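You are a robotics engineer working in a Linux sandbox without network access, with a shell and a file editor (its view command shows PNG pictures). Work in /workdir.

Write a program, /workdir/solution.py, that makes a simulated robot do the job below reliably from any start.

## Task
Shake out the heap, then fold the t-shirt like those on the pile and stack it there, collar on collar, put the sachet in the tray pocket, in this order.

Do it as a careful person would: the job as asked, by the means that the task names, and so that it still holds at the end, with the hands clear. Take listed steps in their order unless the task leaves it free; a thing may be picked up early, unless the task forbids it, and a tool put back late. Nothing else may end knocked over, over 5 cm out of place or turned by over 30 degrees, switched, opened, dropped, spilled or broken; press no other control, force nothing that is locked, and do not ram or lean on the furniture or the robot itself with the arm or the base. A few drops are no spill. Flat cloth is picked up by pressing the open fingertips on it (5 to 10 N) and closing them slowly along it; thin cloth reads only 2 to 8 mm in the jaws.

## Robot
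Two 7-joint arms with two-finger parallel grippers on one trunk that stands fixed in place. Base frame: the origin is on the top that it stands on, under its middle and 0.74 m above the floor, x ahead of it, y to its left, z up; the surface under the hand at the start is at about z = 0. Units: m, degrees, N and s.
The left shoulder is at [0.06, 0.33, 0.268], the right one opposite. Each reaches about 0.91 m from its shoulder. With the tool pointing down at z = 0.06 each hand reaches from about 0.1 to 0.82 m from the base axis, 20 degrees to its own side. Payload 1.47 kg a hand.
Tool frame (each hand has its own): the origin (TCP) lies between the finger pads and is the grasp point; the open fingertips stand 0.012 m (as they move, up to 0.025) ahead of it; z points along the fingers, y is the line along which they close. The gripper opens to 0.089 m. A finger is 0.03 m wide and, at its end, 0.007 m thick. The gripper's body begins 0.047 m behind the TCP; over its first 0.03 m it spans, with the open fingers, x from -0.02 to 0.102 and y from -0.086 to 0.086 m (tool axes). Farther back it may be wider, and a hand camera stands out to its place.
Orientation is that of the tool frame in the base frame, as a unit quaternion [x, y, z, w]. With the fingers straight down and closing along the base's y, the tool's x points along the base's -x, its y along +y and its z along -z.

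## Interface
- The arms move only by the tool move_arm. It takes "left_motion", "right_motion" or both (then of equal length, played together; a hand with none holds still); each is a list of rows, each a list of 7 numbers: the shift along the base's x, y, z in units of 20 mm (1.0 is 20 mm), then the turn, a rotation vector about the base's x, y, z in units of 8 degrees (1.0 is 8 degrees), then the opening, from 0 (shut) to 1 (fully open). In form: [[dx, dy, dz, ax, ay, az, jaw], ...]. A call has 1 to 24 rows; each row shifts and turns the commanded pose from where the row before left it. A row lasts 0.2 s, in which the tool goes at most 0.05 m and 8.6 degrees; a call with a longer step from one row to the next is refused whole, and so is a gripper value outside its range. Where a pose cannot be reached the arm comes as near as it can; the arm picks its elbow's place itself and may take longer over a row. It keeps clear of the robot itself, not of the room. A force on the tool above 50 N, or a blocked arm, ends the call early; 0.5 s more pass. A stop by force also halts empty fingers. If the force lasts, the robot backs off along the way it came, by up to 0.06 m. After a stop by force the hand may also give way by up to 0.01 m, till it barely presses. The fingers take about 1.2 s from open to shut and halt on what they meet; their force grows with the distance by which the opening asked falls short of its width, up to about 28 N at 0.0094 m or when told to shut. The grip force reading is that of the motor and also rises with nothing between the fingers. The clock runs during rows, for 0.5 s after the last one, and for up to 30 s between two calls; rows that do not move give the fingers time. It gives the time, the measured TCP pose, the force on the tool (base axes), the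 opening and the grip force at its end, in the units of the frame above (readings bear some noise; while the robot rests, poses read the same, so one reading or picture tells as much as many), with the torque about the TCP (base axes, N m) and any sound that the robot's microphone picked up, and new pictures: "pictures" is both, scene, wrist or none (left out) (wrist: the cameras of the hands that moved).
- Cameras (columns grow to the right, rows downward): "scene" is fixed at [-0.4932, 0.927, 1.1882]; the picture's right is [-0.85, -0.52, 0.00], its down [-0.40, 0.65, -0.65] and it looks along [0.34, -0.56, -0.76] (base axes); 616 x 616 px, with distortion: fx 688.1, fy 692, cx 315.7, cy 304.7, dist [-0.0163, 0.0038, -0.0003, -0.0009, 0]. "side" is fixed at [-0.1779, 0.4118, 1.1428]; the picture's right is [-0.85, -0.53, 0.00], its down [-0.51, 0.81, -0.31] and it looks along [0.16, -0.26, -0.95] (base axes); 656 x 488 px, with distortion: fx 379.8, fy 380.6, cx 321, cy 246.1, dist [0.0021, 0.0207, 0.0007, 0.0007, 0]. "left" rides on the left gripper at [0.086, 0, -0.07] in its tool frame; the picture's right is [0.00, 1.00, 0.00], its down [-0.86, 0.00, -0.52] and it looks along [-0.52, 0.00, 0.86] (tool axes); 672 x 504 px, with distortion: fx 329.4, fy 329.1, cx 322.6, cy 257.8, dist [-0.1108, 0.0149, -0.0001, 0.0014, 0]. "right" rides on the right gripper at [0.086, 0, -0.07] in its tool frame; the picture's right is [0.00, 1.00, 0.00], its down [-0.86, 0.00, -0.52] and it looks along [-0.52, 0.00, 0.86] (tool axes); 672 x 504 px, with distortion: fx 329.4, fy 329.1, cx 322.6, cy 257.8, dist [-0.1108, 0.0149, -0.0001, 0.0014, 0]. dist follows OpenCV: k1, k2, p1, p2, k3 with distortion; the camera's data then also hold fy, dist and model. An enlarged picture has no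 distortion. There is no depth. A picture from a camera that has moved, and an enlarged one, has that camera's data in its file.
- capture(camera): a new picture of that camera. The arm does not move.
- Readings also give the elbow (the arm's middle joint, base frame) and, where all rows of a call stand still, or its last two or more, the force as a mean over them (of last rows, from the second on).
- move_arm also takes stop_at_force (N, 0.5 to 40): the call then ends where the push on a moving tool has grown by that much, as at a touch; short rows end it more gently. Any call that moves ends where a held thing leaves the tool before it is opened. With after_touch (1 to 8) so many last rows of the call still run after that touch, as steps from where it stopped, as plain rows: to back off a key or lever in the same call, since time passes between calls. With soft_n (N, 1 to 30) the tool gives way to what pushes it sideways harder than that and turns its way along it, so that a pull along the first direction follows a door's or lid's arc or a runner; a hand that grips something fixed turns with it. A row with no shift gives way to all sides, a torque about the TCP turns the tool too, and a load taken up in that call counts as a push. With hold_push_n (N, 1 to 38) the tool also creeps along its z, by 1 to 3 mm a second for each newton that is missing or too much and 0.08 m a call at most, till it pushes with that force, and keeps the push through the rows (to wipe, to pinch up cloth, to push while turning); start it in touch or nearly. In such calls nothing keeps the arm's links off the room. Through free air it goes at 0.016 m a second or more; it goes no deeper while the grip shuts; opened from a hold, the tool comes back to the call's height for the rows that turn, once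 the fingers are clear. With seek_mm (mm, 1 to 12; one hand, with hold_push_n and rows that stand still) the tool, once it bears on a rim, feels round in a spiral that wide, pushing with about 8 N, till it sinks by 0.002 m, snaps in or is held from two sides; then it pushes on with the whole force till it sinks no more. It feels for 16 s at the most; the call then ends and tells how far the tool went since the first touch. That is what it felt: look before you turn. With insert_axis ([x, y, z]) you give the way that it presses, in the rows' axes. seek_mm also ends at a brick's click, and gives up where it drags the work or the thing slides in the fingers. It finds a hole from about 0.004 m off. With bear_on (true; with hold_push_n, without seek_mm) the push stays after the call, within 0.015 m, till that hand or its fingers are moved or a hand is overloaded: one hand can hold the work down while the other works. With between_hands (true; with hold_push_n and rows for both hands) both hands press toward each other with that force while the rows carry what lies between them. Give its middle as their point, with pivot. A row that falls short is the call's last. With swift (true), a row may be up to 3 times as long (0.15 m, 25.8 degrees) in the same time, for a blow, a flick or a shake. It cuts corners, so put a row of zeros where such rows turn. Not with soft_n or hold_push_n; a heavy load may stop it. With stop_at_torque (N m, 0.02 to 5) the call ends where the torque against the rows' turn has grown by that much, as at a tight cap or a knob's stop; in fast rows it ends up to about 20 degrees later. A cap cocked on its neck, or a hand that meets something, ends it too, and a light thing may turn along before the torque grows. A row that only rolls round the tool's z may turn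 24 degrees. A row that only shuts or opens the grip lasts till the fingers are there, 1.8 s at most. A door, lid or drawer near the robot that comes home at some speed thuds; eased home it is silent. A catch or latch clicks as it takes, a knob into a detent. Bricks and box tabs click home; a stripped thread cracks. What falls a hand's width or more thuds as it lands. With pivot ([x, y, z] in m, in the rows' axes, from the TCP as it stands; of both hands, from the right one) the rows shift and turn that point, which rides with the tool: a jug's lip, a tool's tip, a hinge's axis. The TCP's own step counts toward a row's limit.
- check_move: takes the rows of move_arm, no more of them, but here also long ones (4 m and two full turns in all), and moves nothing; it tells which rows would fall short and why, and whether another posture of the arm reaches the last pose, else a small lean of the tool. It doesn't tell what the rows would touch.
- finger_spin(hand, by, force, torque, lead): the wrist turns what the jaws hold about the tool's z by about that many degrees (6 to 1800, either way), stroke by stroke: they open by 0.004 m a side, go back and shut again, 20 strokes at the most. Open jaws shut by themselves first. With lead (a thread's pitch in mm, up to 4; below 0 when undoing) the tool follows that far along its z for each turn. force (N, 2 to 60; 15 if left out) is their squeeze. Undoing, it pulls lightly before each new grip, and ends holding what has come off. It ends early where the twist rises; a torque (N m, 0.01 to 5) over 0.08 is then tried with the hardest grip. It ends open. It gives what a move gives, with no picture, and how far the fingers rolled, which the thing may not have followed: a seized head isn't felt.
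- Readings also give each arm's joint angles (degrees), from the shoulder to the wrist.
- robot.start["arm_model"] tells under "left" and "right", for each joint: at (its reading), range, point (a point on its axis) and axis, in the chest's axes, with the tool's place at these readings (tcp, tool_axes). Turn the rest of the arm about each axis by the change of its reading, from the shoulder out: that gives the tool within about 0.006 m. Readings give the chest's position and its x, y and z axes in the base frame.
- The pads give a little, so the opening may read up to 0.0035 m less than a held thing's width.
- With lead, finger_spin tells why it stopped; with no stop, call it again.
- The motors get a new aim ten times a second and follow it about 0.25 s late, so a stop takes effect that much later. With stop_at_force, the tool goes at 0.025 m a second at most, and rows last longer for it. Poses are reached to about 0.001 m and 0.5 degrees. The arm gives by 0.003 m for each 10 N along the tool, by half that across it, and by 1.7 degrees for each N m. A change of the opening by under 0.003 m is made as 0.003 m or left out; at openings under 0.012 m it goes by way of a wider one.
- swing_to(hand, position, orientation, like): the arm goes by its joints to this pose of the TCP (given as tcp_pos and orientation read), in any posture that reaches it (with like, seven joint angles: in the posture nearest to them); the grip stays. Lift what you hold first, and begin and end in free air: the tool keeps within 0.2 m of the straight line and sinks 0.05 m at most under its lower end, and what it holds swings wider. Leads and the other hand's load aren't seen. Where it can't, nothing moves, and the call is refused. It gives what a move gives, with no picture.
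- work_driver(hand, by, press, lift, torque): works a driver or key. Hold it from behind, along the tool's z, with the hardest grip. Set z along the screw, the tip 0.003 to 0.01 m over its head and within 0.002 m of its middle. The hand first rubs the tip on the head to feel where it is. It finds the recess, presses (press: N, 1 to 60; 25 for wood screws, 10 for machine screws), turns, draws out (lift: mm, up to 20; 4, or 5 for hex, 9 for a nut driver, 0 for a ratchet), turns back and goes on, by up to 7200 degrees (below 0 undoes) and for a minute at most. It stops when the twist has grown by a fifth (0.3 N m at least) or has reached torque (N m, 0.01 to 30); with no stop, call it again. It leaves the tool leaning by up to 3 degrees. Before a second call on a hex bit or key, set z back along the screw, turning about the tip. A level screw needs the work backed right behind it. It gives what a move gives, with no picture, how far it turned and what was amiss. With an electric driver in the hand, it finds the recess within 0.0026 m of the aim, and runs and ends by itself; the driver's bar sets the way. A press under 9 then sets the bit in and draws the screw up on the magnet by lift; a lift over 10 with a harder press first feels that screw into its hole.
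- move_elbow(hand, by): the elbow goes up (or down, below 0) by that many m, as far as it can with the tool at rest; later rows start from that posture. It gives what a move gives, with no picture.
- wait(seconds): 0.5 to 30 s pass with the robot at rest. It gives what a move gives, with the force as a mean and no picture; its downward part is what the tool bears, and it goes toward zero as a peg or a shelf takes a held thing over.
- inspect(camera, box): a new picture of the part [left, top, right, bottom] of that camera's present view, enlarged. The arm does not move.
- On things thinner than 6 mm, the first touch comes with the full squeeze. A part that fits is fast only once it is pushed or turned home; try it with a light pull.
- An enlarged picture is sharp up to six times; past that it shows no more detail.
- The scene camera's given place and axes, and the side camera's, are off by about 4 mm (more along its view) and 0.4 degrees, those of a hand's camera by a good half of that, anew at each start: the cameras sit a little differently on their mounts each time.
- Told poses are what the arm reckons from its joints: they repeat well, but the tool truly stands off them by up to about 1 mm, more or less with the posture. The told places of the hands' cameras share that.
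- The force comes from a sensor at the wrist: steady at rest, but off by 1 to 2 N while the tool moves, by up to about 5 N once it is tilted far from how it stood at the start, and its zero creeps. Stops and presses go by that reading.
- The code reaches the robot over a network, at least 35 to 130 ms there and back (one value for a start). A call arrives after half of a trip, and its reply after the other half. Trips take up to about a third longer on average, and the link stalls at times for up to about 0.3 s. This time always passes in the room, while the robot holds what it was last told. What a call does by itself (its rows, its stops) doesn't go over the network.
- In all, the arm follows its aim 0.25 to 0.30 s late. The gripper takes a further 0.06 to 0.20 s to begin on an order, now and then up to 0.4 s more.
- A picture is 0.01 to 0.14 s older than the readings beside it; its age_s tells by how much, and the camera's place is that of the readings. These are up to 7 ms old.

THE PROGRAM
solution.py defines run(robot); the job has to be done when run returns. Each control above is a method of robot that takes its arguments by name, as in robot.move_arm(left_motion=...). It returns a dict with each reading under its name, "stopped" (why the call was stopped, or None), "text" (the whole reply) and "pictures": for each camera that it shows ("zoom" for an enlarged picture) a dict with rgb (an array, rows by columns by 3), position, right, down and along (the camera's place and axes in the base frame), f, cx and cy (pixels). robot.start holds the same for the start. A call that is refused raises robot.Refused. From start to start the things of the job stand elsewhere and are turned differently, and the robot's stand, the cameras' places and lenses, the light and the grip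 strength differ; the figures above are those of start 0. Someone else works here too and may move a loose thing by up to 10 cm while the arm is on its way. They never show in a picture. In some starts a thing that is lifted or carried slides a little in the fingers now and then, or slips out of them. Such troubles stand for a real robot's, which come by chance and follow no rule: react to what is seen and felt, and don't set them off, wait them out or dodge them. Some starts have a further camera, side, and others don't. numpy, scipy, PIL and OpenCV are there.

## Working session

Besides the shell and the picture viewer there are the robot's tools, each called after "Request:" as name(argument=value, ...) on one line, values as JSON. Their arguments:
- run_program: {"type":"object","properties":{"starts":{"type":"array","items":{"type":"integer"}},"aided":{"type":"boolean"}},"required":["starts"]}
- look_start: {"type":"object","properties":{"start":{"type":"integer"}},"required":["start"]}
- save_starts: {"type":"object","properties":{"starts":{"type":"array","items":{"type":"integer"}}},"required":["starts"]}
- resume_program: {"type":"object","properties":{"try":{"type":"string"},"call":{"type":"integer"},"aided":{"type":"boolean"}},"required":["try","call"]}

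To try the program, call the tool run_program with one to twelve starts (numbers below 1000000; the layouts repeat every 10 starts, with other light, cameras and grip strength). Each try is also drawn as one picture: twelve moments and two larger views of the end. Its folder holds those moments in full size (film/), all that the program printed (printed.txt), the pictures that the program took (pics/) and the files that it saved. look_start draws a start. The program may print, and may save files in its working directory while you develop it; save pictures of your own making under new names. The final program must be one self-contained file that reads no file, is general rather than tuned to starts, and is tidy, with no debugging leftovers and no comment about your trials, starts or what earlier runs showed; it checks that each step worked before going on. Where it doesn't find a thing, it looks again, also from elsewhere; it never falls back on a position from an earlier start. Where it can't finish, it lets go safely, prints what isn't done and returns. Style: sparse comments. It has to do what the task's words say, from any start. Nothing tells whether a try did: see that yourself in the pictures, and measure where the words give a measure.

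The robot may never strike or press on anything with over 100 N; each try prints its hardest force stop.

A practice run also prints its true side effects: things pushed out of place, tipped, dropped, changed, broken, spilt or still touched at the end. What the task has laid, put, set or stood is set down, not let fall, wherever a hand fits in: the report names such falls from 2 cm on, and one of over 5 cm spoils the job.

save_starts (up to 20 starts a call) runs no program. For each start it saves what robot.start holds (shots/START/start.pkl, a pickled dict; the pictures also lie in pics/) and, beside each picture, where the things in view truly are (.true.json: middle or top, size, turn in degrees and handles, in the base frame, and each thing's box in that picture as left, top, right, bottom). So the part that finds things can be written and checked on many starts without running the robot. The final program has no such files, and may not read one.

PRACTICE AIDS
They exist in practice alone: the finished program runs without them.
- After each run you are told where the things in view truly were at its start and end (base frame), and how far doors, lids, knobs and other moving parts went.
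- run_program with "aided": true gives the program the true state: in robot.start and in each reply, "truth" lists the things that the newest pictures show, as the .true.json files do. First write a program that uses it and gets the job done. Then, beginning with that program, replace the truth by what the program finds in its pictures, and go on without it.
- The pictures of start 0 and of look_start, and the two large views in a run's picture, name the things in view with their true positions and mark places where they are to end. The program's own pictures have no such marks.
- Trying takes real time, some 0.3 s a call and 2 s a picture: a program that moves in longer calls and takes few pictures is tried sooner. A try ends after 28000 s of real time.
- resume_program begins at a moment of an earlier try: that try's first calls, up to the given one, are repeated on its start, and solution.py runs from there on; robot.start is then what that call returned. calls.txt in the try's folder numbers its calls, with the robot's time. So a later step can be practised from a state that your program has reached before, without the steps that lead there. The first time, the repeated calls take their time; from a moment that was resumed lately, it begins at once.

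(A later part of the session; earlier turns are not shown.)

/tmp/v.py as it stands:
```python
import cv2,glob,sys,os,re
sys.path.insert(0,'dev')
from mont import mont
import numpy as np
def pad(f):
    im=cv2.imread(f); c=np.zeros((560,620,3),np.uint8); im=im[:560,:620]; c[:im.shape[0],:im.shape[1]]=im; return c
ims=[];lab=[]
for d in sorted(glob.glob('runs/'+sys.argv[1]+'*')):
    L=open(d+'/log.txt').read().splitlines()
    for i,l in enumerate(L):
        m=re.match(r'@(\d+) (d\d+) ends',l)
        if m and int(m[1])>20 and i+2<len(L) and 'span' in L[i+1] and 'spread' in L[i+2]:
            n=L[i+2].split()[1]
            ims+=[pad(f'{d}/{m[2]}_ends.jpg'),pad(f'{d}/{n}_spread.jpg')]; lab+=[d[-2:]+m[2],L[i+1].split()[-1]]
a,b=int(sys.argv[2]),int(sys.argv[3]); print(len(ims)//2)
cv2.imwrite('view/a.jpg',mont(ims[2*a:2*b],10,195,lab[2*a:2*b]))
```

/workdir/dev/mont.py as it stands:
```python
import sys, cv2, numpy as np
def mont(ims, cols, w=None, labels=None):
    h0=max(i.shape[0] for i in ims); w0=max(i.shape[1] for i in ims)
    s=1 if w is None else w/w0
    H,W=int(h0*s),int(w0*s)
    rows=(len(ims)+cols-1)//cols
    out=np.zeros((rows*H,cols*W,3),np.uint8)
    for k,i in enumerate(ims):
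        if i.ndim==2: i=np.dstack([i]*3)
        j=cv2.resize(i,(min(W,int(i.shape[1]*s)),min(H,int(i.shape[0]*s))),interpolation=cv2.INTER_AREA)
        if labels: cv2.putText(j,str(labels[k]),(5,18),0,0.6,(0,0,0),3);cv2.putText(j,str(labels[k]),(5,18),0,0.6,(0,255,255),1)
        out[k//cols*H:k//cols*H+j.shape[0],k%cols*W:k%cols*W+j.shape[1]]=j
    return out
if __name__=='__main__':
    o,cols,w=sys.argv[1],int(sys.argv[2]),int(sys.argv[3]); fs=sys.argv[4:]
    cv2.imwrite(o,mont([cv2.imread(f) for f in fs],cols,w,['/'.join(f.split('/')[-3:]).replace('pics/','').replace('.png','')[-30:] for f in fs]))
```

View /workdir/view/a.jpg

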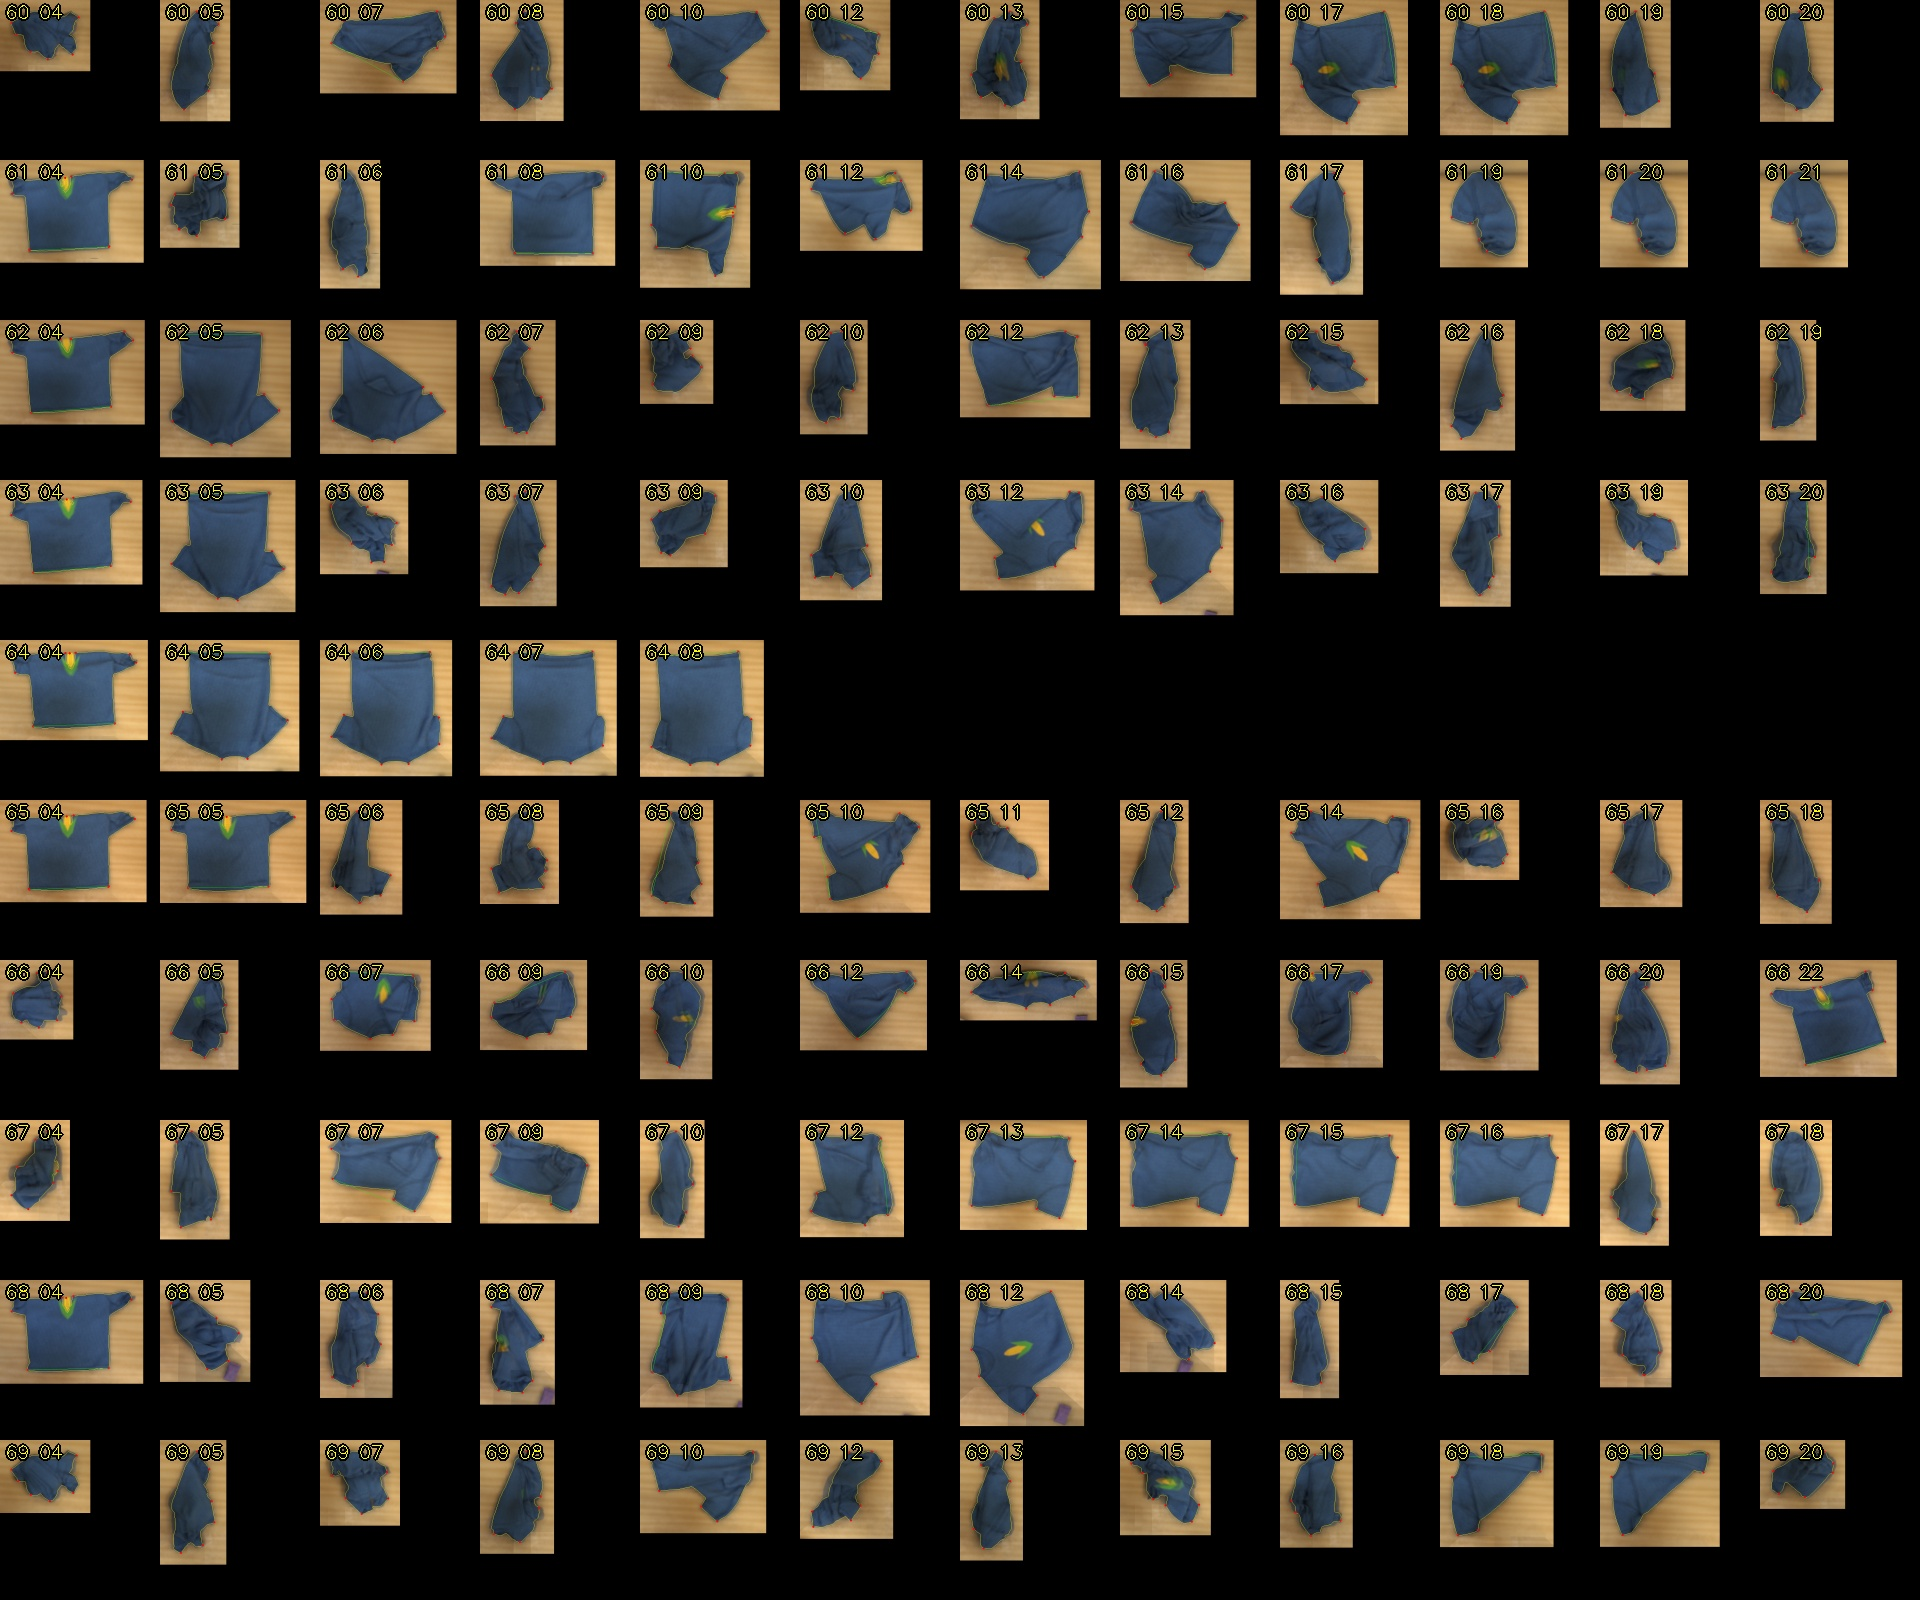

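```bash
cd /workdir && sed -i "s/and 'spread' in L\[i+2\]/and re.match(r'@\\\\d+ d\\\\d+ spread',L[i+2])/" /tmp/v.py && python /tmp/v.py 020 0 45 && cp /tmp/v.py dev/ends.py
```

```text
94
```

View /workdir/view/a.jpg

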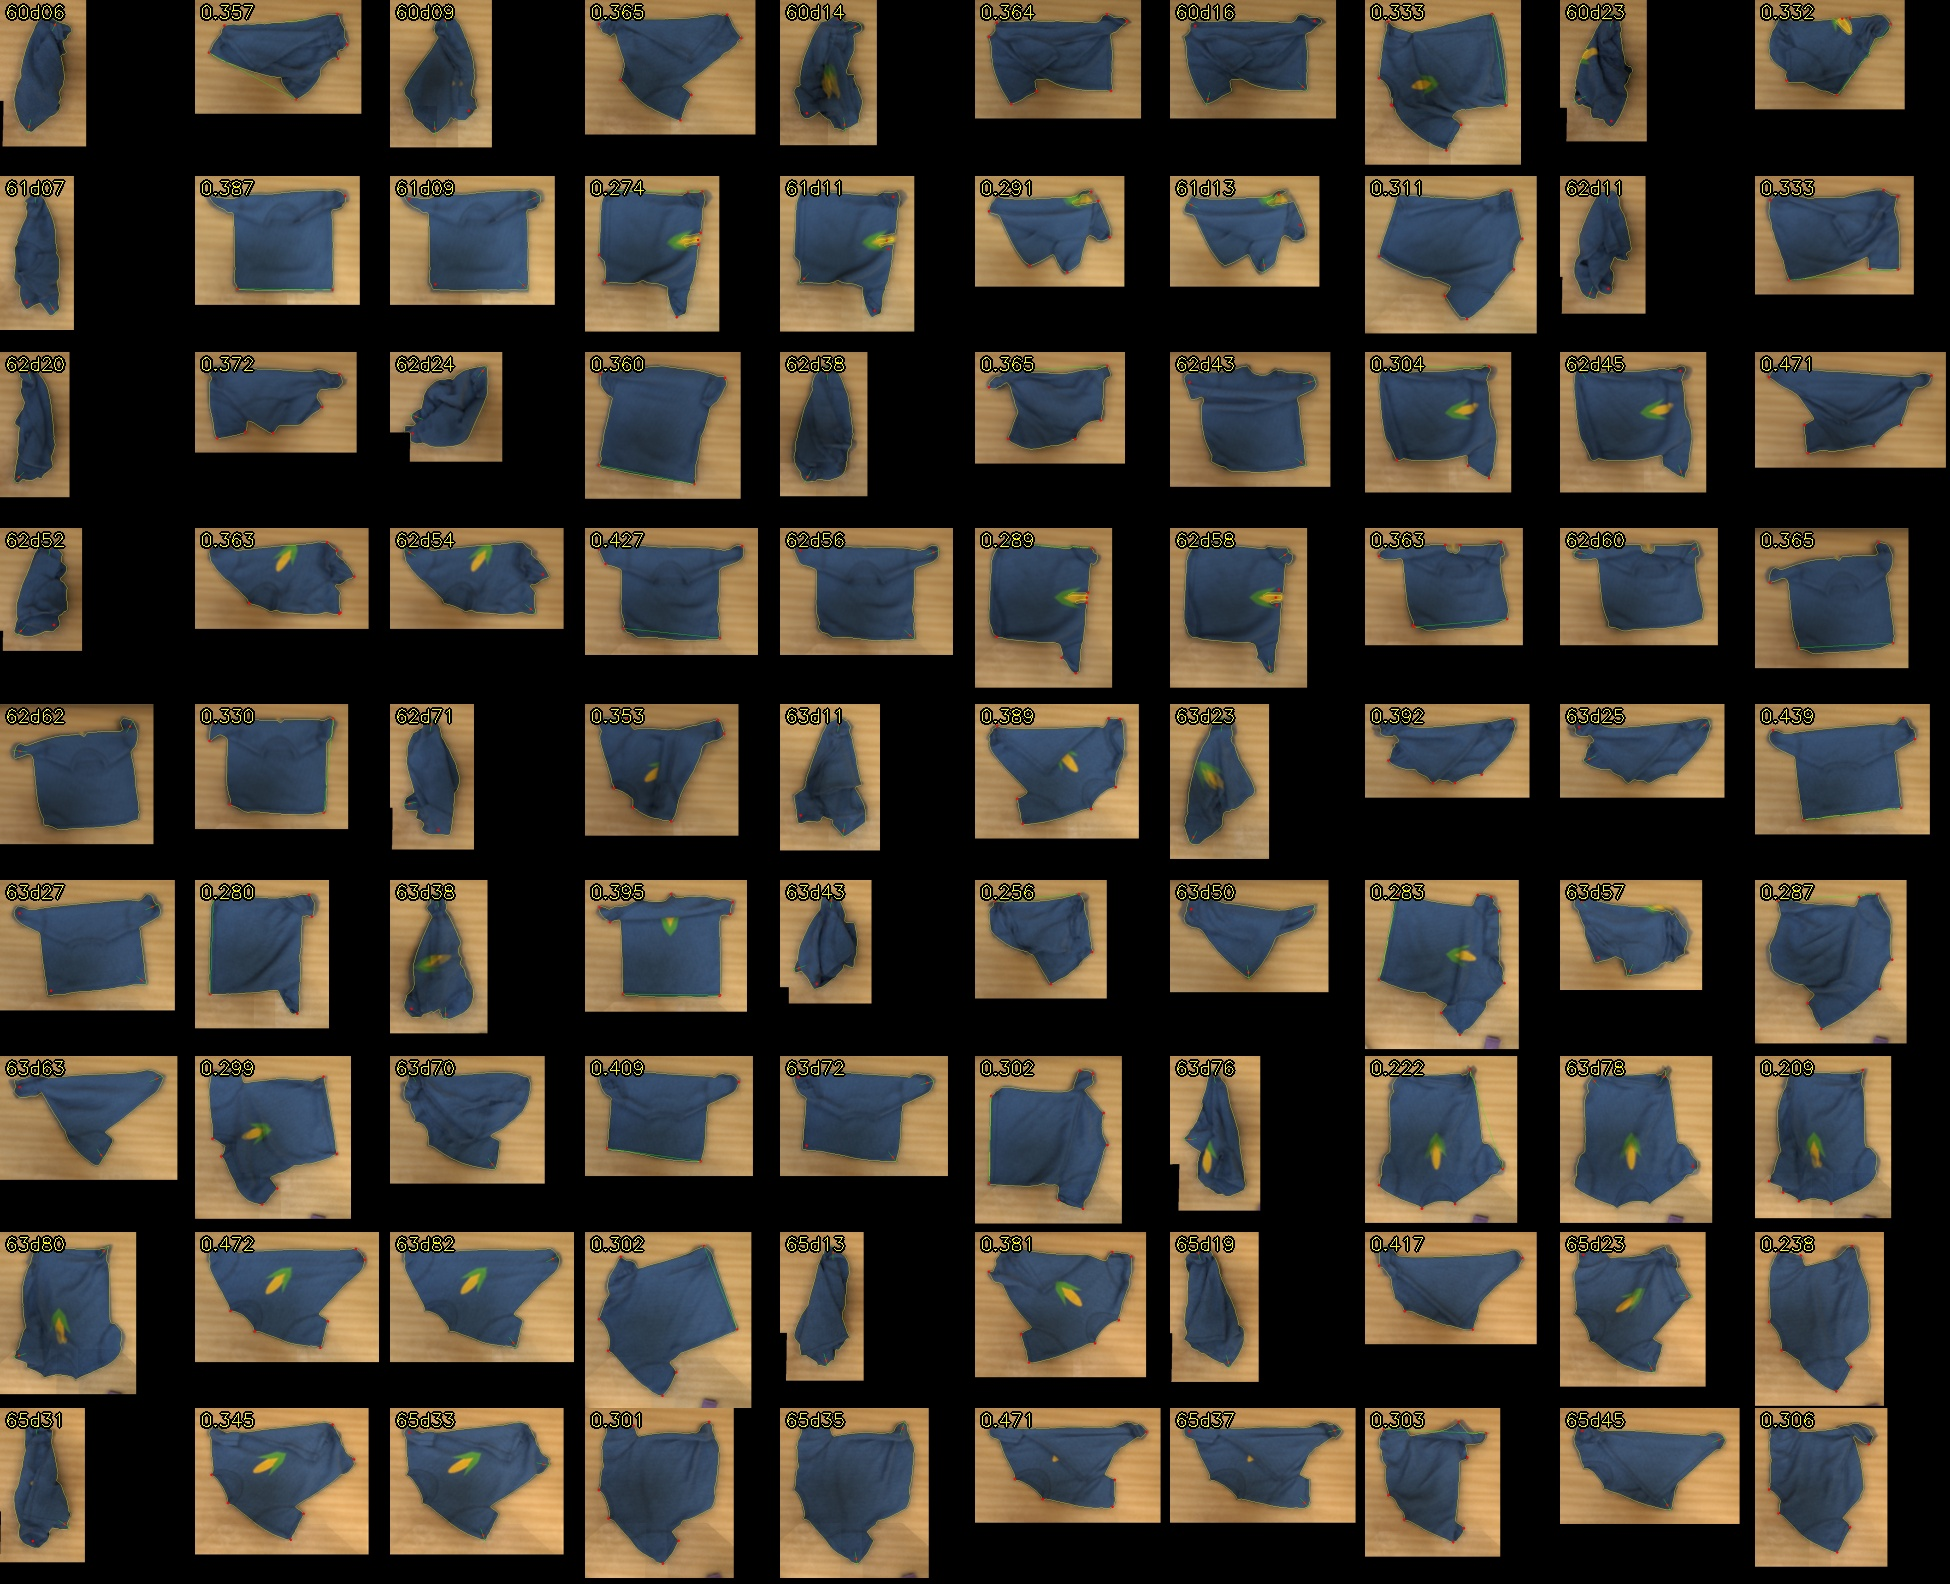

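```bash
cd /workdir && wc -l dev/parts/*.py && cat dev/parts/a_vision.py
```

```text
  308 dev/parts/a_vision.py
  223 dev/parts/b_arms.py
  467 dev/parts/c_job.py
   37 dev/parts/dbg.py
 1035 total
"""Shake out a t-shirt, fold it like those on the pile, stack it there, and put the sachet in the tray pocket."""
from itertools import combinations, permutations
from types import SimpleNamespace

import cv2
import numpy as np
from scipy import ndimage
from scipy.interpolate import CubicHermiteSpline
from scipy.spatial.transform import Rotation as Rot

SIDE = {'left': 1, 'right': -1}
OTHER = {'left': 'right', 'right': 'left'}
OUTSIDE = {'left': 270, 'right': 90}
OPEN = 0.089


class Failed(Exception):
    """A step did not work."""


def unit(degrees):
    return np.array([np.cos(np.radians(degrees)), np.sin(np.radians(degrees))])


def heading(vector):
    return float(np.degrees(np.arctan2(vector[1], vector[0])))


def wrap(degrees, about=0.0, period=360.0):
    return about + (degrees - about + period / 2) % period - period / 2


class Frame:
    """Axes on the table: a runs along the heading, b to its left."""

    def __init__(self, origin, turn=0.0):
        self.origin, self.turn = np.array(origin, float), turn
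        self.axes = np.array([unit(turn), unit(turn + 90)])

    def __call__(self, a, b=0.0):
        return self.origin + np.stack(np.broadcast_arrays(a, b), -1) @ self.axes

    def local(self, xy):
        return (np.asarray(xy) - self.origin) @ self.axes.T


# ---------------------------------------------------------------- pictures

def project(pic, points):
    d = points - np.array(pic['position'])
    depth = np.maximum(d @ pic['along'], 1e-3)
    x, y = d @ pic['right'] / depth, d @ pic['down'] / depth
    k1, k2, p1, p2, k3 = pic.get('dist', [0] * 5)
    r2 = np.minimum(x * x + y * y, 3)
    gain = 1 + k1 * r2 + k2 * r2 ** 2 + k3 * r2 ** 3
    u = x * gain + 2 * p1 * x * y + p2 * (r2 + 2 * x * x)
    v = y * gain + 2 * p2 * x * y + p1 * (r2 + 2 * y * y)
    return pic['f'] * u + pic['cx'], pic.get('fy', pic['f']) * v + pic['cy']


def unhidden(pic, u, v):
    """Which pixels of a hand's camera lie in the picture and clear of the fingers."""
    rows, columns = pic['rgb'].shape[:2]
    x, y = abs(u - pic['cx']) / pic['f'], (v - pic['cy']) / pic['f']
    inside = (u > 1) & (u < columns - 2) & (v > 1) & (v < rows - 2)
    if pic.get('holding'):
        return inside & (y < -0.03)
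    return inside & (y < 0.62) & ~((y > 0.14) & (x > 0.31) & (x < 0.4 + 1.05 * y))


def blue(r, g, b):
    return (g + b - 2 * r) / (g + b + 2 * r + 20)


def motif(r, g, b):
    return np.maximum(0.8 * g - np.maximum(r, b), np.minimum(0.24 * r - b, g - 0.5 * r)) / (g + 20)


def cloth(r, g, b):
    dark = np.minimum(blue(r, g, b) + 0.07, 0.6 - r / np.percentile(r, 70))
    plain = np.minimum(np.maximum(blue(r, g, b) - 0.08, dark), 0.02 - purple(r, g, b))
    return np.maximum(plain, motif(r, g, b))


def purple(r, g, b):
    return np.minimum((r + b - 2 * g) / (r + b + 2 * g + 20) - 0.045, np.minimum(b - 0.78 * g, r - g) / (g + 20))


def pale(r, g, b):
    return (b - r) / (b + r + 20)


def bright(r, g, b):
    return np.log(r + g + b + 20)


class Plan:
    """Pictures laid onto a level plane at height z, on a grid in the given frame."""

    def __init__(self, pics, frame, a, b, z, step=0.001):
        self.frame, self.step = frame, step
        self.a, self.b = np.arange(*a, step), np.arange(*b, step)
        self.xy = frame(self.a[:, None], self.b[None, :])
        points = np.dstack([self.xy, np.full(self.xy.shape[:2], z)])
        self.views = []
        for pic in pics:
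            u, v = project(pic, points)
            image = cv2.GaussianBlur(np.asarray(pic['rgb'], np.float32), (0, 0), 0.7)
            rgb = cv2.remap(image, u.astype(np.float32), v.astype(np.float32), cv2.INTER_LINEAR)
            self.views.append((np.moveaxis(rgb, -1, 0), unhidden(pic, u, v)))
        self.seen = np.any([seen for _, seen in self.views], axis=0)

    def layers(self, colour):
        return [np.where(seen, colour(*rgb), np.nan) for rgb, seen in self.views]

    def score(self, colour):
        """The least over the views, so that what stands above the plane is not smeared."""
        return np.fmin.reduce(self.layers(colour))

    def area(self, mask):
        return mask.sum() * self.step ** 2

    def blob(self, mask, core, least):
        """The patch of the mask that holds most of the core, without holes."""
        labels, count = ndimage.label(ndimage.binary_opening(mask, iterations=2))
        sizes = ndimage.sum(core, labels, range(1, count + 1)) * self.step ** 2
        if count == 0 or sizes.max() < least:
            return None
        patch = ndimage.binary_closing(labels == 1 + sizes.argmax(), iterations=3)
        return ndimage.binary_fill_holes(patch)

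    def garment(self, where=True):
        mask = (self.score(cloth) > 0) & where
        mask = ndimage.binary_closing(mask, iterations=3)
        return self.blob(mask, self.score(blue) > 0.15, 0.006)

    def at(self, mask, xy):
        index = (self.frame.local(xy) - [self.a[0], self.b[0]]) / self.step
        return ndimage.map_coordinates(mask.astype(np.float32), np.moveaxis(index, -1, 0), order=1)

    def opened(self, mask, radius):
        core = ndimage.distance_transform_edt(mask) * self.step > radius
        return ndimage.distance_transform_edt(~core) * self.step <= radius if core.any() else core


def limits(points, axis, step=0.004):
    """Per slice along the axis: its place, and the least and greatest of the other coordinate."""
    slices = np.floor(points[:, axis] / step).astype(int)
    index = np.unique(slices)
    other = points[:, 1 - axis]
    low, high = (np.array(f(other, slices - index[0] + 1, index - index[0] + 1)) for f in (ndimage.minimum, ndimage.maximum))
    return (index + 0.5) * step, low, high


def square_up(points, turn, first, last):
    """The frame on the middle line of a shape whose sides run along the turn, judged between two shares of its length."""
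    frame = Frame(points.mean(0), turn)
    for _ in range(3):
        a, low, high = limits(frame.local(points), 0)
        use = slice(int(first * len(a)), int(last * len(a)))
        slope, offset = np.polyfit(a[use], (low + high)[use] / 2, 1)
        frame = Frame(frame(0, offset), frame.turn + np.degrees(np.arctan(slope)))
    return frame


def box_turn(points, near):
    turn = cv2.minAreaRect((points * 1000).astype(np.float32))[2]
    return wrap(turn, near, 90)


def level(pics, frame, half, heights):
    """The height at which two views of a patch agree best."""
    def match(z):
        plan = Plan(pics, frame, (-half[0], half[0]), (-half[1], half[1]), z, 0.002)
        first, second = (np.array([bright(*rgb), blue(*rgb) * 3]) for rgb, _ in plan.views)
        first, second = (x - ndimage.gaussian_filter(x, (0, 4, 4)) for x in (first, second))
        both = plan.views[0][1] & plan.views[1][1]
        return (first * second)[:, both].sum() / np.sqrt((first[:, both] ** 2).sum() * (second[:, both] ** 2).sum() + 1e-9)
    return float(max(heights, key=match))


def find_wall(pics):
    plan = Plan(pics, Frame((0, 0)), (0.55, 0.8), (-0.2, 0.3), 0, 0.002)
    profile = np.median(np.nan_to_num(plan.score(bright)), axis=1)
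    dip = np.minimum(profile[:-16], profile[16:]) - profile[8:-8]
    return plan.a[8 + dip.argmax()] if dip.max() > 0.12 else np.inf


def find_folded(pics, near, z, turn):
    """Middle, axis and size of the folded garment near a place; the axis is the one nearest to the turn."""
    plan = Plan(pics, Frame(near), (-0.26, 0.26), (-0.26, 0.26), z)
    mask = plan.garment()
    if mask is None:
        return None
    points = plan.xy[mask]
    frame = square_up(points, box_turn(points, turn), 0.15, 0.75)
    local = frame.local(points)
    a, low, high = limits(local, 0)
    b, back, front = limits(local, 1)
    sides = slice(int(0.15 * len(a)), int(0.75 * len(a)))
    width = np.median((high - low)[sides])
    rear, tips = np.median(back[abs(b) < 0.35 * width]), front.max()
    printed = frame.local(plan.xy[mask & (plan.score(motif) > 0)])
    return SimpleNamespace(
        frame=Frame(frame((rear + tips) / 2), frame.turn), width=width, length=tips - rear, z=z,
        fill=plan.area(mask) / (width * (tips - rear)),
        out=max(high.max() - width / 2, -low.min() - width / 2, rear - back.min()),
        motif=printed.mean(0) - [(rear + tips) / 2, 0] if len(printed) > 300 else None, plan=plan, mask=mask)


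def find_tabs(plan, mask):
    """The ends that stick out of a crumpled garment, each as a place to grip and its outward direction."""
    body = plan.opened(mask, min(0.055, 0.85 * plan.step * ndimage.distance_transform_edt(mask).max()))
    reach = ndimage.distance_transform_edt(~body) * plan.step
    labels, count = ndimage.label(mask & (reach > 0.004))
    tabs = []
    for k in range(1, count + 1):
        part = labels == k
        if plan.area(part) < 0.00025:
            continue
        part &= reach > reach[part].max() - 0.03
        middle = plan.xy[part].mean(0)
        out = heading(middle - plan.xy[mask & (np.linalg.norm(plan.xy - middle, axis=2) < 0.08)].mean(0))
        frame = Frame(middle, out)
        tip = np.percentile(frame.local(plan.xy[part])[:, 0], 90)
        tabs.append(SimpleNamespace(at=frame(tip - 0.013), out=out, size=plan.area(part)))
    return tabs


def find_corners(plan, mask):
    outline = max(cv2.findContours(mask.astype(np.uint8), cv2.RETR_EXTERNAL, cv2.CHAIN_APPROX_NONE)[0], key=len)[:, 0]
    radius = int(0.03 / plan.step)
    disc = cv2.getStructuringElement(cv2.MORPH_ELLIPSE, (2 * radius + 1,) * 2).astype(np.float32)
    cover = cv2.filter2D(mask.astype(np.float32), -1, disc / disc.sum())[outline[:, 1], outline[:, 0]]
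    sharpest = (cover == ndimage.minimum_filter1d(cover, 2 * radius, mode='wrap')) & (cover < 0.41)
    return plan.xy[outline[sharpest, 1], outline[sharpest, 0]]


def find_hem(plan, mask, width):
    """A straight edge as wide as the body with square sides behind it: its frame (a points out of the cloth) and length."""
    best = None
    for p, q in combinations(find_corners(plan, mask), 2):
        span = np.linalg.norm(p - q)
        if not 0.85 * width < span < 1.12 * width:
            continue
        for turn in (90, -90):
            frame = Frame((p + q) / 2, heading(p - q) + turn)
            a, b = np.meshgrid(np.arange(-0.16, 0.04, 0.004), np.arange(-span / 2 - 0.04, span / 2 + 0.04, 0.004))
            filled = plan.at(mask, frame(a, b))
            depth = np.minimum(-a, span / 2 - abs(b))
            score = filled[(depth > 0) & (depth < 0.04)].mean() - filled[depth < 0].mean()
            if score > 0.6 and (best is None or score > best.score):
                best = SimpleNamespace(frame=frame, span=span, score=score)
    return best


def find_sachet(pic, z):
    """Middle, long axis and size of the sachet's top, taken to be at height z."""
    centre = np.array(pic['position']) + np.array(pic['along']) * (z - pic['position'][2]) / pic['along'][2]
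    reach = 0.9 * (pic['position'][2] - z)
    plan = Plan([pic], Frame(centre[:2]), (-reach, reach), (-reach, reach), z)
    score = plan.score(purple)
    mask = plan.blob(score > 0, score > 0.035, 0.0006)
    if mask is None:
        return None
    points = plan.xy[mask]
    frame = Frame(points.mean(0), box_turn(points, 0))
    low, high = np.percentile(frame.local(points), [1, 99], axis=0)
    size = high - low
    whole = plan.seen[ndimage.binary_dilation(mask, iterations=4)].all()
    return SimpleNamespace(at=frame(*(low + high) / 2), turn=frame.turn + 90 * (size[1] > size[0]), z=z,
                           length=size.max(), width=size.min(), whole=whole, plan=plan, mask=mask)


def find_pocket(pic, pile, z):
    """The walled pocket behind the pile, with its frame on the outside of the rear wall; b runs along it."""
    frame = pile.frame
    for _ in range(2):
        plan = Plan([pic], frame, (-pile.length / 2 - 0.16, -pile.length / 2 + 0.03), (-0.2, 0.2), z)
        score = plan.score(pale)
        wood, tray = np.nanpercentile(score[score < 0], [15, 90])
        score = np.where(plan.score(cloth) > 0, np.nan, score)
        mask = plan.blob(score > (wood + tray) / 2, score > tray - 0.02, 0.001)
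        if mask is None:
            return None
        local = frame.local(plan.xy[mask])
        b, back, front = limits(local, 1)
        middle = slice(len(b) // 6, -len(b) // 6)
        slope, rear = np.polyfit(b[middle], back[middle], 1)
        a, low, high = limits(local, 0)
        walls = (a > rear + 0.01) & (a < rear + 0.06)
        if not walls.any():
            return None
        side, length = np.median((low + high)[walls]) / 2, np.median((high - low)[walls])
        frame = Frame(frame(0, side), frame.turn - np.degrees(np.arctan(slope)))
    return SimpleNamespace(frame=Frame(frame(rear), frame.turn), length=length, plan=plan, mask=mask,
                           depth=np.median((front - back)[middle]))


def outline(plan, mask, frame):
    """The edges of a laid garment in a frame: side(a, sign) and end(b, sign), with its extent."""
    local = frame.local(plan.xy[mask])
    a, right, left = limits(local, 0)
    b, back, front = limits(local, 1)
    return SimpleNamespace(
        frame=frame, points=local, plan=plan, mask=mask, hem=np.median(front[abs(b) < 0.07]), neck=back[abs(b) < 0.08].min(),
        side=lambda at, sign: sign * np.interp(at, a, left if sign > 0 else right),
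        end=lambda at, sign: np.interp(at, b, front if sign > 0 else back))
```

```bash
cd /workdir && cat dev/parts/b_arms.py
```

```text
# ---------------------------------------------------------------- arms

def tool(yaw, pitch=0.0, roll=0.0):
    """Fingers down, closing across the yaw, camera behind it; pitch and roll tip the fingers along and across the yaw."""
    return Rot.from_euler('ZYX', [yaw, -pitch, roll], degrees=True) * Rot.from_quat([0, 1, 0, 0])


class Chain:
    """Kinematics of one arm, used to choose its posture."""

    def __init__(self, start, hand):
        model, chest = start['arm_model'][hand], np.array(start['chest position'])
        self.rest, self.range, self.side = np.array(model['at']), np.array(model['range']), SIDE[hand]
        self.points, self.tcp = np.array(model['point']) + chest, np.array(model['tcp']) + chest
        self.axes = np.array(model['axis']) / np.linalg.norm(model['axis'], axis=1)[:, None]
        self.tool = Rot.from_matrix(np.array(model['tool_axes']).T).as_matrix()

    def forward(self, joints):
        turn, shift, points, axes = np.eye(3), np.zeros(3), [], []
        steps = Rot.from_rotvec(self.axes * np.radians(joints - self.rest)[:, None]).as_matrix()
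        for point, axis, step in zip(self.points, self.axes, steps):
            points.append(turn @ point + shift)
            axes.append(turn @ axis)
            shift, turn = shift + turn @ (point - step @ point), turn @ step
        return turn @ self.tcp + shift, turn @ self.tool, np.array(points), np.array(axes)

    def solve(self, position, orientation, swivel=0.0):
        """Elbow-up joint angles for a pose, and by how much they miss it."""
        goal, found = orientation.as_matrix(), []
        bearing = -self.side * heading(position - 0.2 * goal[:, 2] - self.points[0])
        for roll in (0, -120, 120):
            joints = np.array([bearing, -10, 0, 110, 0, 70, roll])
            for _ in range(60):
                tcp, turn, points, axes = self.forward(joints)
                error = np.r_[position - tcp, 0.3 * Rot.from_matrix(goal @ turn.T).as_rotvec(),
                              0.01 * np.radians(swivel - joints[2])]
                jacobian = np.vstack([np.cross(axes, tcp - points).T, 0.3 * axes.T, 0.01 * np.eye(7)[2]])
                step = np.degrees(np.linalg.solve(jacobian.T @ jacobian + 1e-5 * np.eye(7), jacobian.T @ error))
                step *= min(1, 20 / (abs(step).max() + 1e-9))
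                joints = np.clip(joints + step, self.range[:, 0] + 2, self.range[:, 1] - 2)
                if abs(step).max() < 0.02:
                    break
            found.append((joints, np.linalg.norm(error[:6])))
        return min(found, key=lambda f: f[1] + 2e-6 * abs(f[0][[4, 6]]).sum())


class Arms:
    def __init__(self, robot):
        self.robot, self.now, self.wall = robot, robot.start, np.inf
        start = robot.start
        if 'arm_model' not in start: start = pickle.load(open('/workdir/shots/4/start.pkl', 'rb'))  #dbg
        self.chains = {hand: Chain(start, hand) for hand in SIDE}
        self.jaw = {hand: self.width(hand) for hand in SIDE}

    def call(self, name, **arguments):
        t0 = time.time()  #dbg
        try:
            reply = getattr(self.robot, name)(**arguments)
        except self.robot.Refused as refusal:
            log('refused', name, arguments.get('hand'), arguments.get('position'), str(refusal)[:150])  #dbg
            raise Failed(str(refusal)) from None
        trace(name, arguments, reply, time.time() - t0)  #dbg
        if 'left_tcp_pos' in reply:
            self.now = reply
        return reply

    def position(self, hand):
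        return np.array(self.now[hand + '_tcp_pos'])

    def orientation(self, hand):
        return Rot.from_quat(self.now[hand + '_orientation'])

    def width(self, hand):
        return self.now[hand + '_gripper_width']

    def polar(self, hand, at, yaw=None):
        """Bearing and distance of a place from the arm's base, and the wrist's twist for a yaw there (0 to 360)."""
        if yaw is None:
            yaw = heading(-self.orientation(hand).apply([1, 0, 0]))
        offset = at[:2] - self.chains[hand].points[0, :2]
        return np.array([heading(offset), np.linalg.norm(offset), (yaw - heading(offset)) % 360])

    def holds(self, hand):
        return self.width(hand) > self.jaw[hand] + 0.001 and self.now[hand + '_grip_force'] > 4

    def check_hold(self, hands):
        for hand in hands:
            if not self.holds(hand):
                raise Failed(f'the {hand} hand holds nothing')

    def off_wall(self, position, orientation, jaw):
        """The position, drawn back as far as the gripper needs to clear the wall."""
        half = 0.066 + 0.24 * jaw
        body = [[x, side * y, z] for x, y, z in ((0.106, 0.025, -0.08), (0.02, half, -0.06), (-0.02, half, -0.06), (-0.06, 0, -0.15))
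                for side in (1, -1)]
        return np.array([min(position[0], self.wall - 0.004 - orientation.apply(body)[:, 0].max()), *position[1:]])

    @staticmethod
    def motion(rows):
        rows = np.array(rows) / [0.02, 0.02, 0.02, 8, 8, 8, OPEN]
        rows[:, 6] = rows[:, 6].clip(0, 1)
        return rows.tolist()

    def play(self, rows, **options):
        """Rows of (shift in m, turn in degrees, opening in m) for each hand; tells whether an asked-for touch ended them."""
        for first in range(0, len(next(iter(rows.values()))), 24):
            motions = {hand + '_motion': self.motion(r[first:first + 24]) for hand, r in rows.items()}
            stopped = self.call('move_arm', **motions, pictures='none', **options)['stopped']
            self.jaw.update({hand: motions[hand + '_motion'][-1][6] * OPEN for hand in rows})
            if stopped and 'as was asked' in stopped:
                return True
            if stopped:
                raise Failed(stopped)
        return False

    def plan(self, paths, speed, turn):
        """Rows through each hand's way points (position, orientation, opening); what is None or left out stays."""
        here = {hand: (self.position(hand), self.orientation(hand), self.jaw[hand]) for hand in paths}
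        rows = {hand: [] for hand in paths}
        for points in zip(*paths.values()):
            there, steps = {}, {}
            for hand, point in zip(paths, points):
                position, orientation, jaw = (old if new is None else new for old, new in zip(here[hand], (*point, None, None)))
                position = self.off_wall(position, orientation, max(jaw, here[hand][2]))
                there[hand] = position, orientation, jaw
                steps[hand] = np.r_[position - here[hand][0], (orientation * here[hand][1].inv()).as_rotvec(degrees=True)]
            seconds = max(max(np.linalg.norm(s[:3]) / speed, np.linalg.norm(s[3:]) / turn) for s in steps.values())
            count = max(1, int(np.ceil(seconds / 0.2)))
            for hand in paths:
                rows[hand] += [[*steps[hand] / count, jaw] for jaw in np.linspace(here[hand][2], there[hand][2], count + 1)[1:]]
            here = there
        return rows, {hand: here[hand][0] for hand in paths}

    def go(self, paths, speed=0.24, **options):
        rows, ends = self.plan(paths, speed, 42)
        touched = self.play(rows, **options)
        if not touched and any(np.linalg.norm(self.position(hand) - ends[hand]) > 0.015 for hand in paths):
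            raise Failed('a hand fell short of its place')
        return touched

    def can_go(self, hand, path):
        rows = self.motion(self.plan({hand: path}, 2.0, 600)[0][hand])
        return 'every row is in reach' in self.call('check_move', **{hand + '_motion': rows})['text']

    def reaches(self, hand, position, orientation):
        return self.chains[hand].solve(np.array(position), orientation)[1] < 0.002

    def stands(self, hand, position, orientation, swivel=0.0):
        return np.linalg.norm(position - self.position(hand)) + 0.1 * (orientation * self.orientation(hand).inv()).magnitude() < 0.006

    def swing(self, hand, position, orientation, swivel=0.0):
        if self.stands(hand, position, orientation):
            return
        joints = self.chains[hand].solve(np.array(position), orientation, swivel)[0]
        reply = self.call('swing_to', hand=hand, position=[float(x) for x in position], orientation=orientation.as_quat().tolist(),
                          like=joints.tolist())
        if reply['stopped']:
            raise Failed(reply['stopped'])

    def park(self, hand):
        self.swing(hand, [0.33, 0.3 * SIDE[hand] + 0.05, 0.27], tool(OUTSIDE[hand]))

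    def place(self, poses):
        """Swings the hands to their poses; where one is in the other's way, it makes room first."""
        for hand in poses:
            try:
                self.swing(hand, *poses[hand])
            except Failed:
                self.park(OTHER[hand])
                self.swing(hand, *poses[hand])
        for hand in poses:
            self.swing(hand, *poses[hand])

    @staticmethod
    def viewpoint(target, distance, yaw=180, tilt=0):
        """The pose in which the hand's camera looks at the target, tipped from straight down toward the yaw."""
        orientation = tool(yaw, tilt - 31.2)
        return np.array(target) - orientation.apply(np.array([-0.518, 0, 0.855]) * distance + [0.086, 0, -0.07]), orientation

    def picture(self, hand):
        return dict(self.call('capture', camera=hand)['pictures'][hand], holding=self.jaw[hand] < OPEN - 0.005)

    def look(self, hand, *view):
        self.place({hand: self.viewpoint(*view)})
        return self.picture(hand)

    def rise(self, hands, floor=0.0):
        """Straight up, then open and back from the wall."""
        paths = {}
        for hand in hands:
            x, y, z = self.position(hand)
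            paths[hand] = [([x, y, max(z, floor + 0.11)],), ([min(x, 0.5), y, max(z, floor + 0.16)], None, OPEN)]
        self.go(paths)

    def pinch(self, grips, opening=0.045, keep=1.0, floor=0.0, swivel=None):
        """Picks up cloth with each hand at (place, direction into the cloth, yaw).

        With keep at 1 the inner finger stays where it is and the outer one gathers the edge toward it.
        """
        turns = {hand: tool(yaw, 0, 3 * np.sin(np.radians(inward - yaw))) for hand, (_, inward, yaw) in grips.items()}
        self.place({hand: ([min(at[0], 0.54), at[1], floor + 0.15], turns[hand], (swivel or {}).get(hand, 0))
                    for hand, (at, _, _) in grips.items()})
        for deeper in (0, 0.01):
            paths, rows = {}, {}
            for hand, (at, inward, _) in grips.items():
                at, step = at + deeper * unit(inward), unit(inward) * max(keep * (opening - 0.004) / 12, 0.0002)
                paths[hand] = [([*at, floor + 0.085], turns[hand], opening), ([*at, floor + 0.031],)]
                rows[hand] = ([[0] * 6 + [opening]] * 2 + [[*step, 0, 0, 0, 0, jaw] for jaw in np.linspace(opening, 0, 7)[1:]]
                              + [[0] * 7])
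            self.go(paths)
            self.play(rows, hold_push_n=6)
            grips = {hand: grips[hand] for hand in grips if not self.holds(hand)}
            if not grips:
                return
        raise Failed('the cloth was not picked up')

    def release(self, slides, gap, floor=0.0):
        """Opens a little and draws the fingers out level, which smooths the gathered cloth."""
        self.go({hand: [(None, None, self.width(hand) + gap)] for hand in slides})
        self.go({hand: [(self.position(hand) + slide,)] for hand, slide in slides.items()}, speed=0.08)
        self.rise(slides, floor)
```

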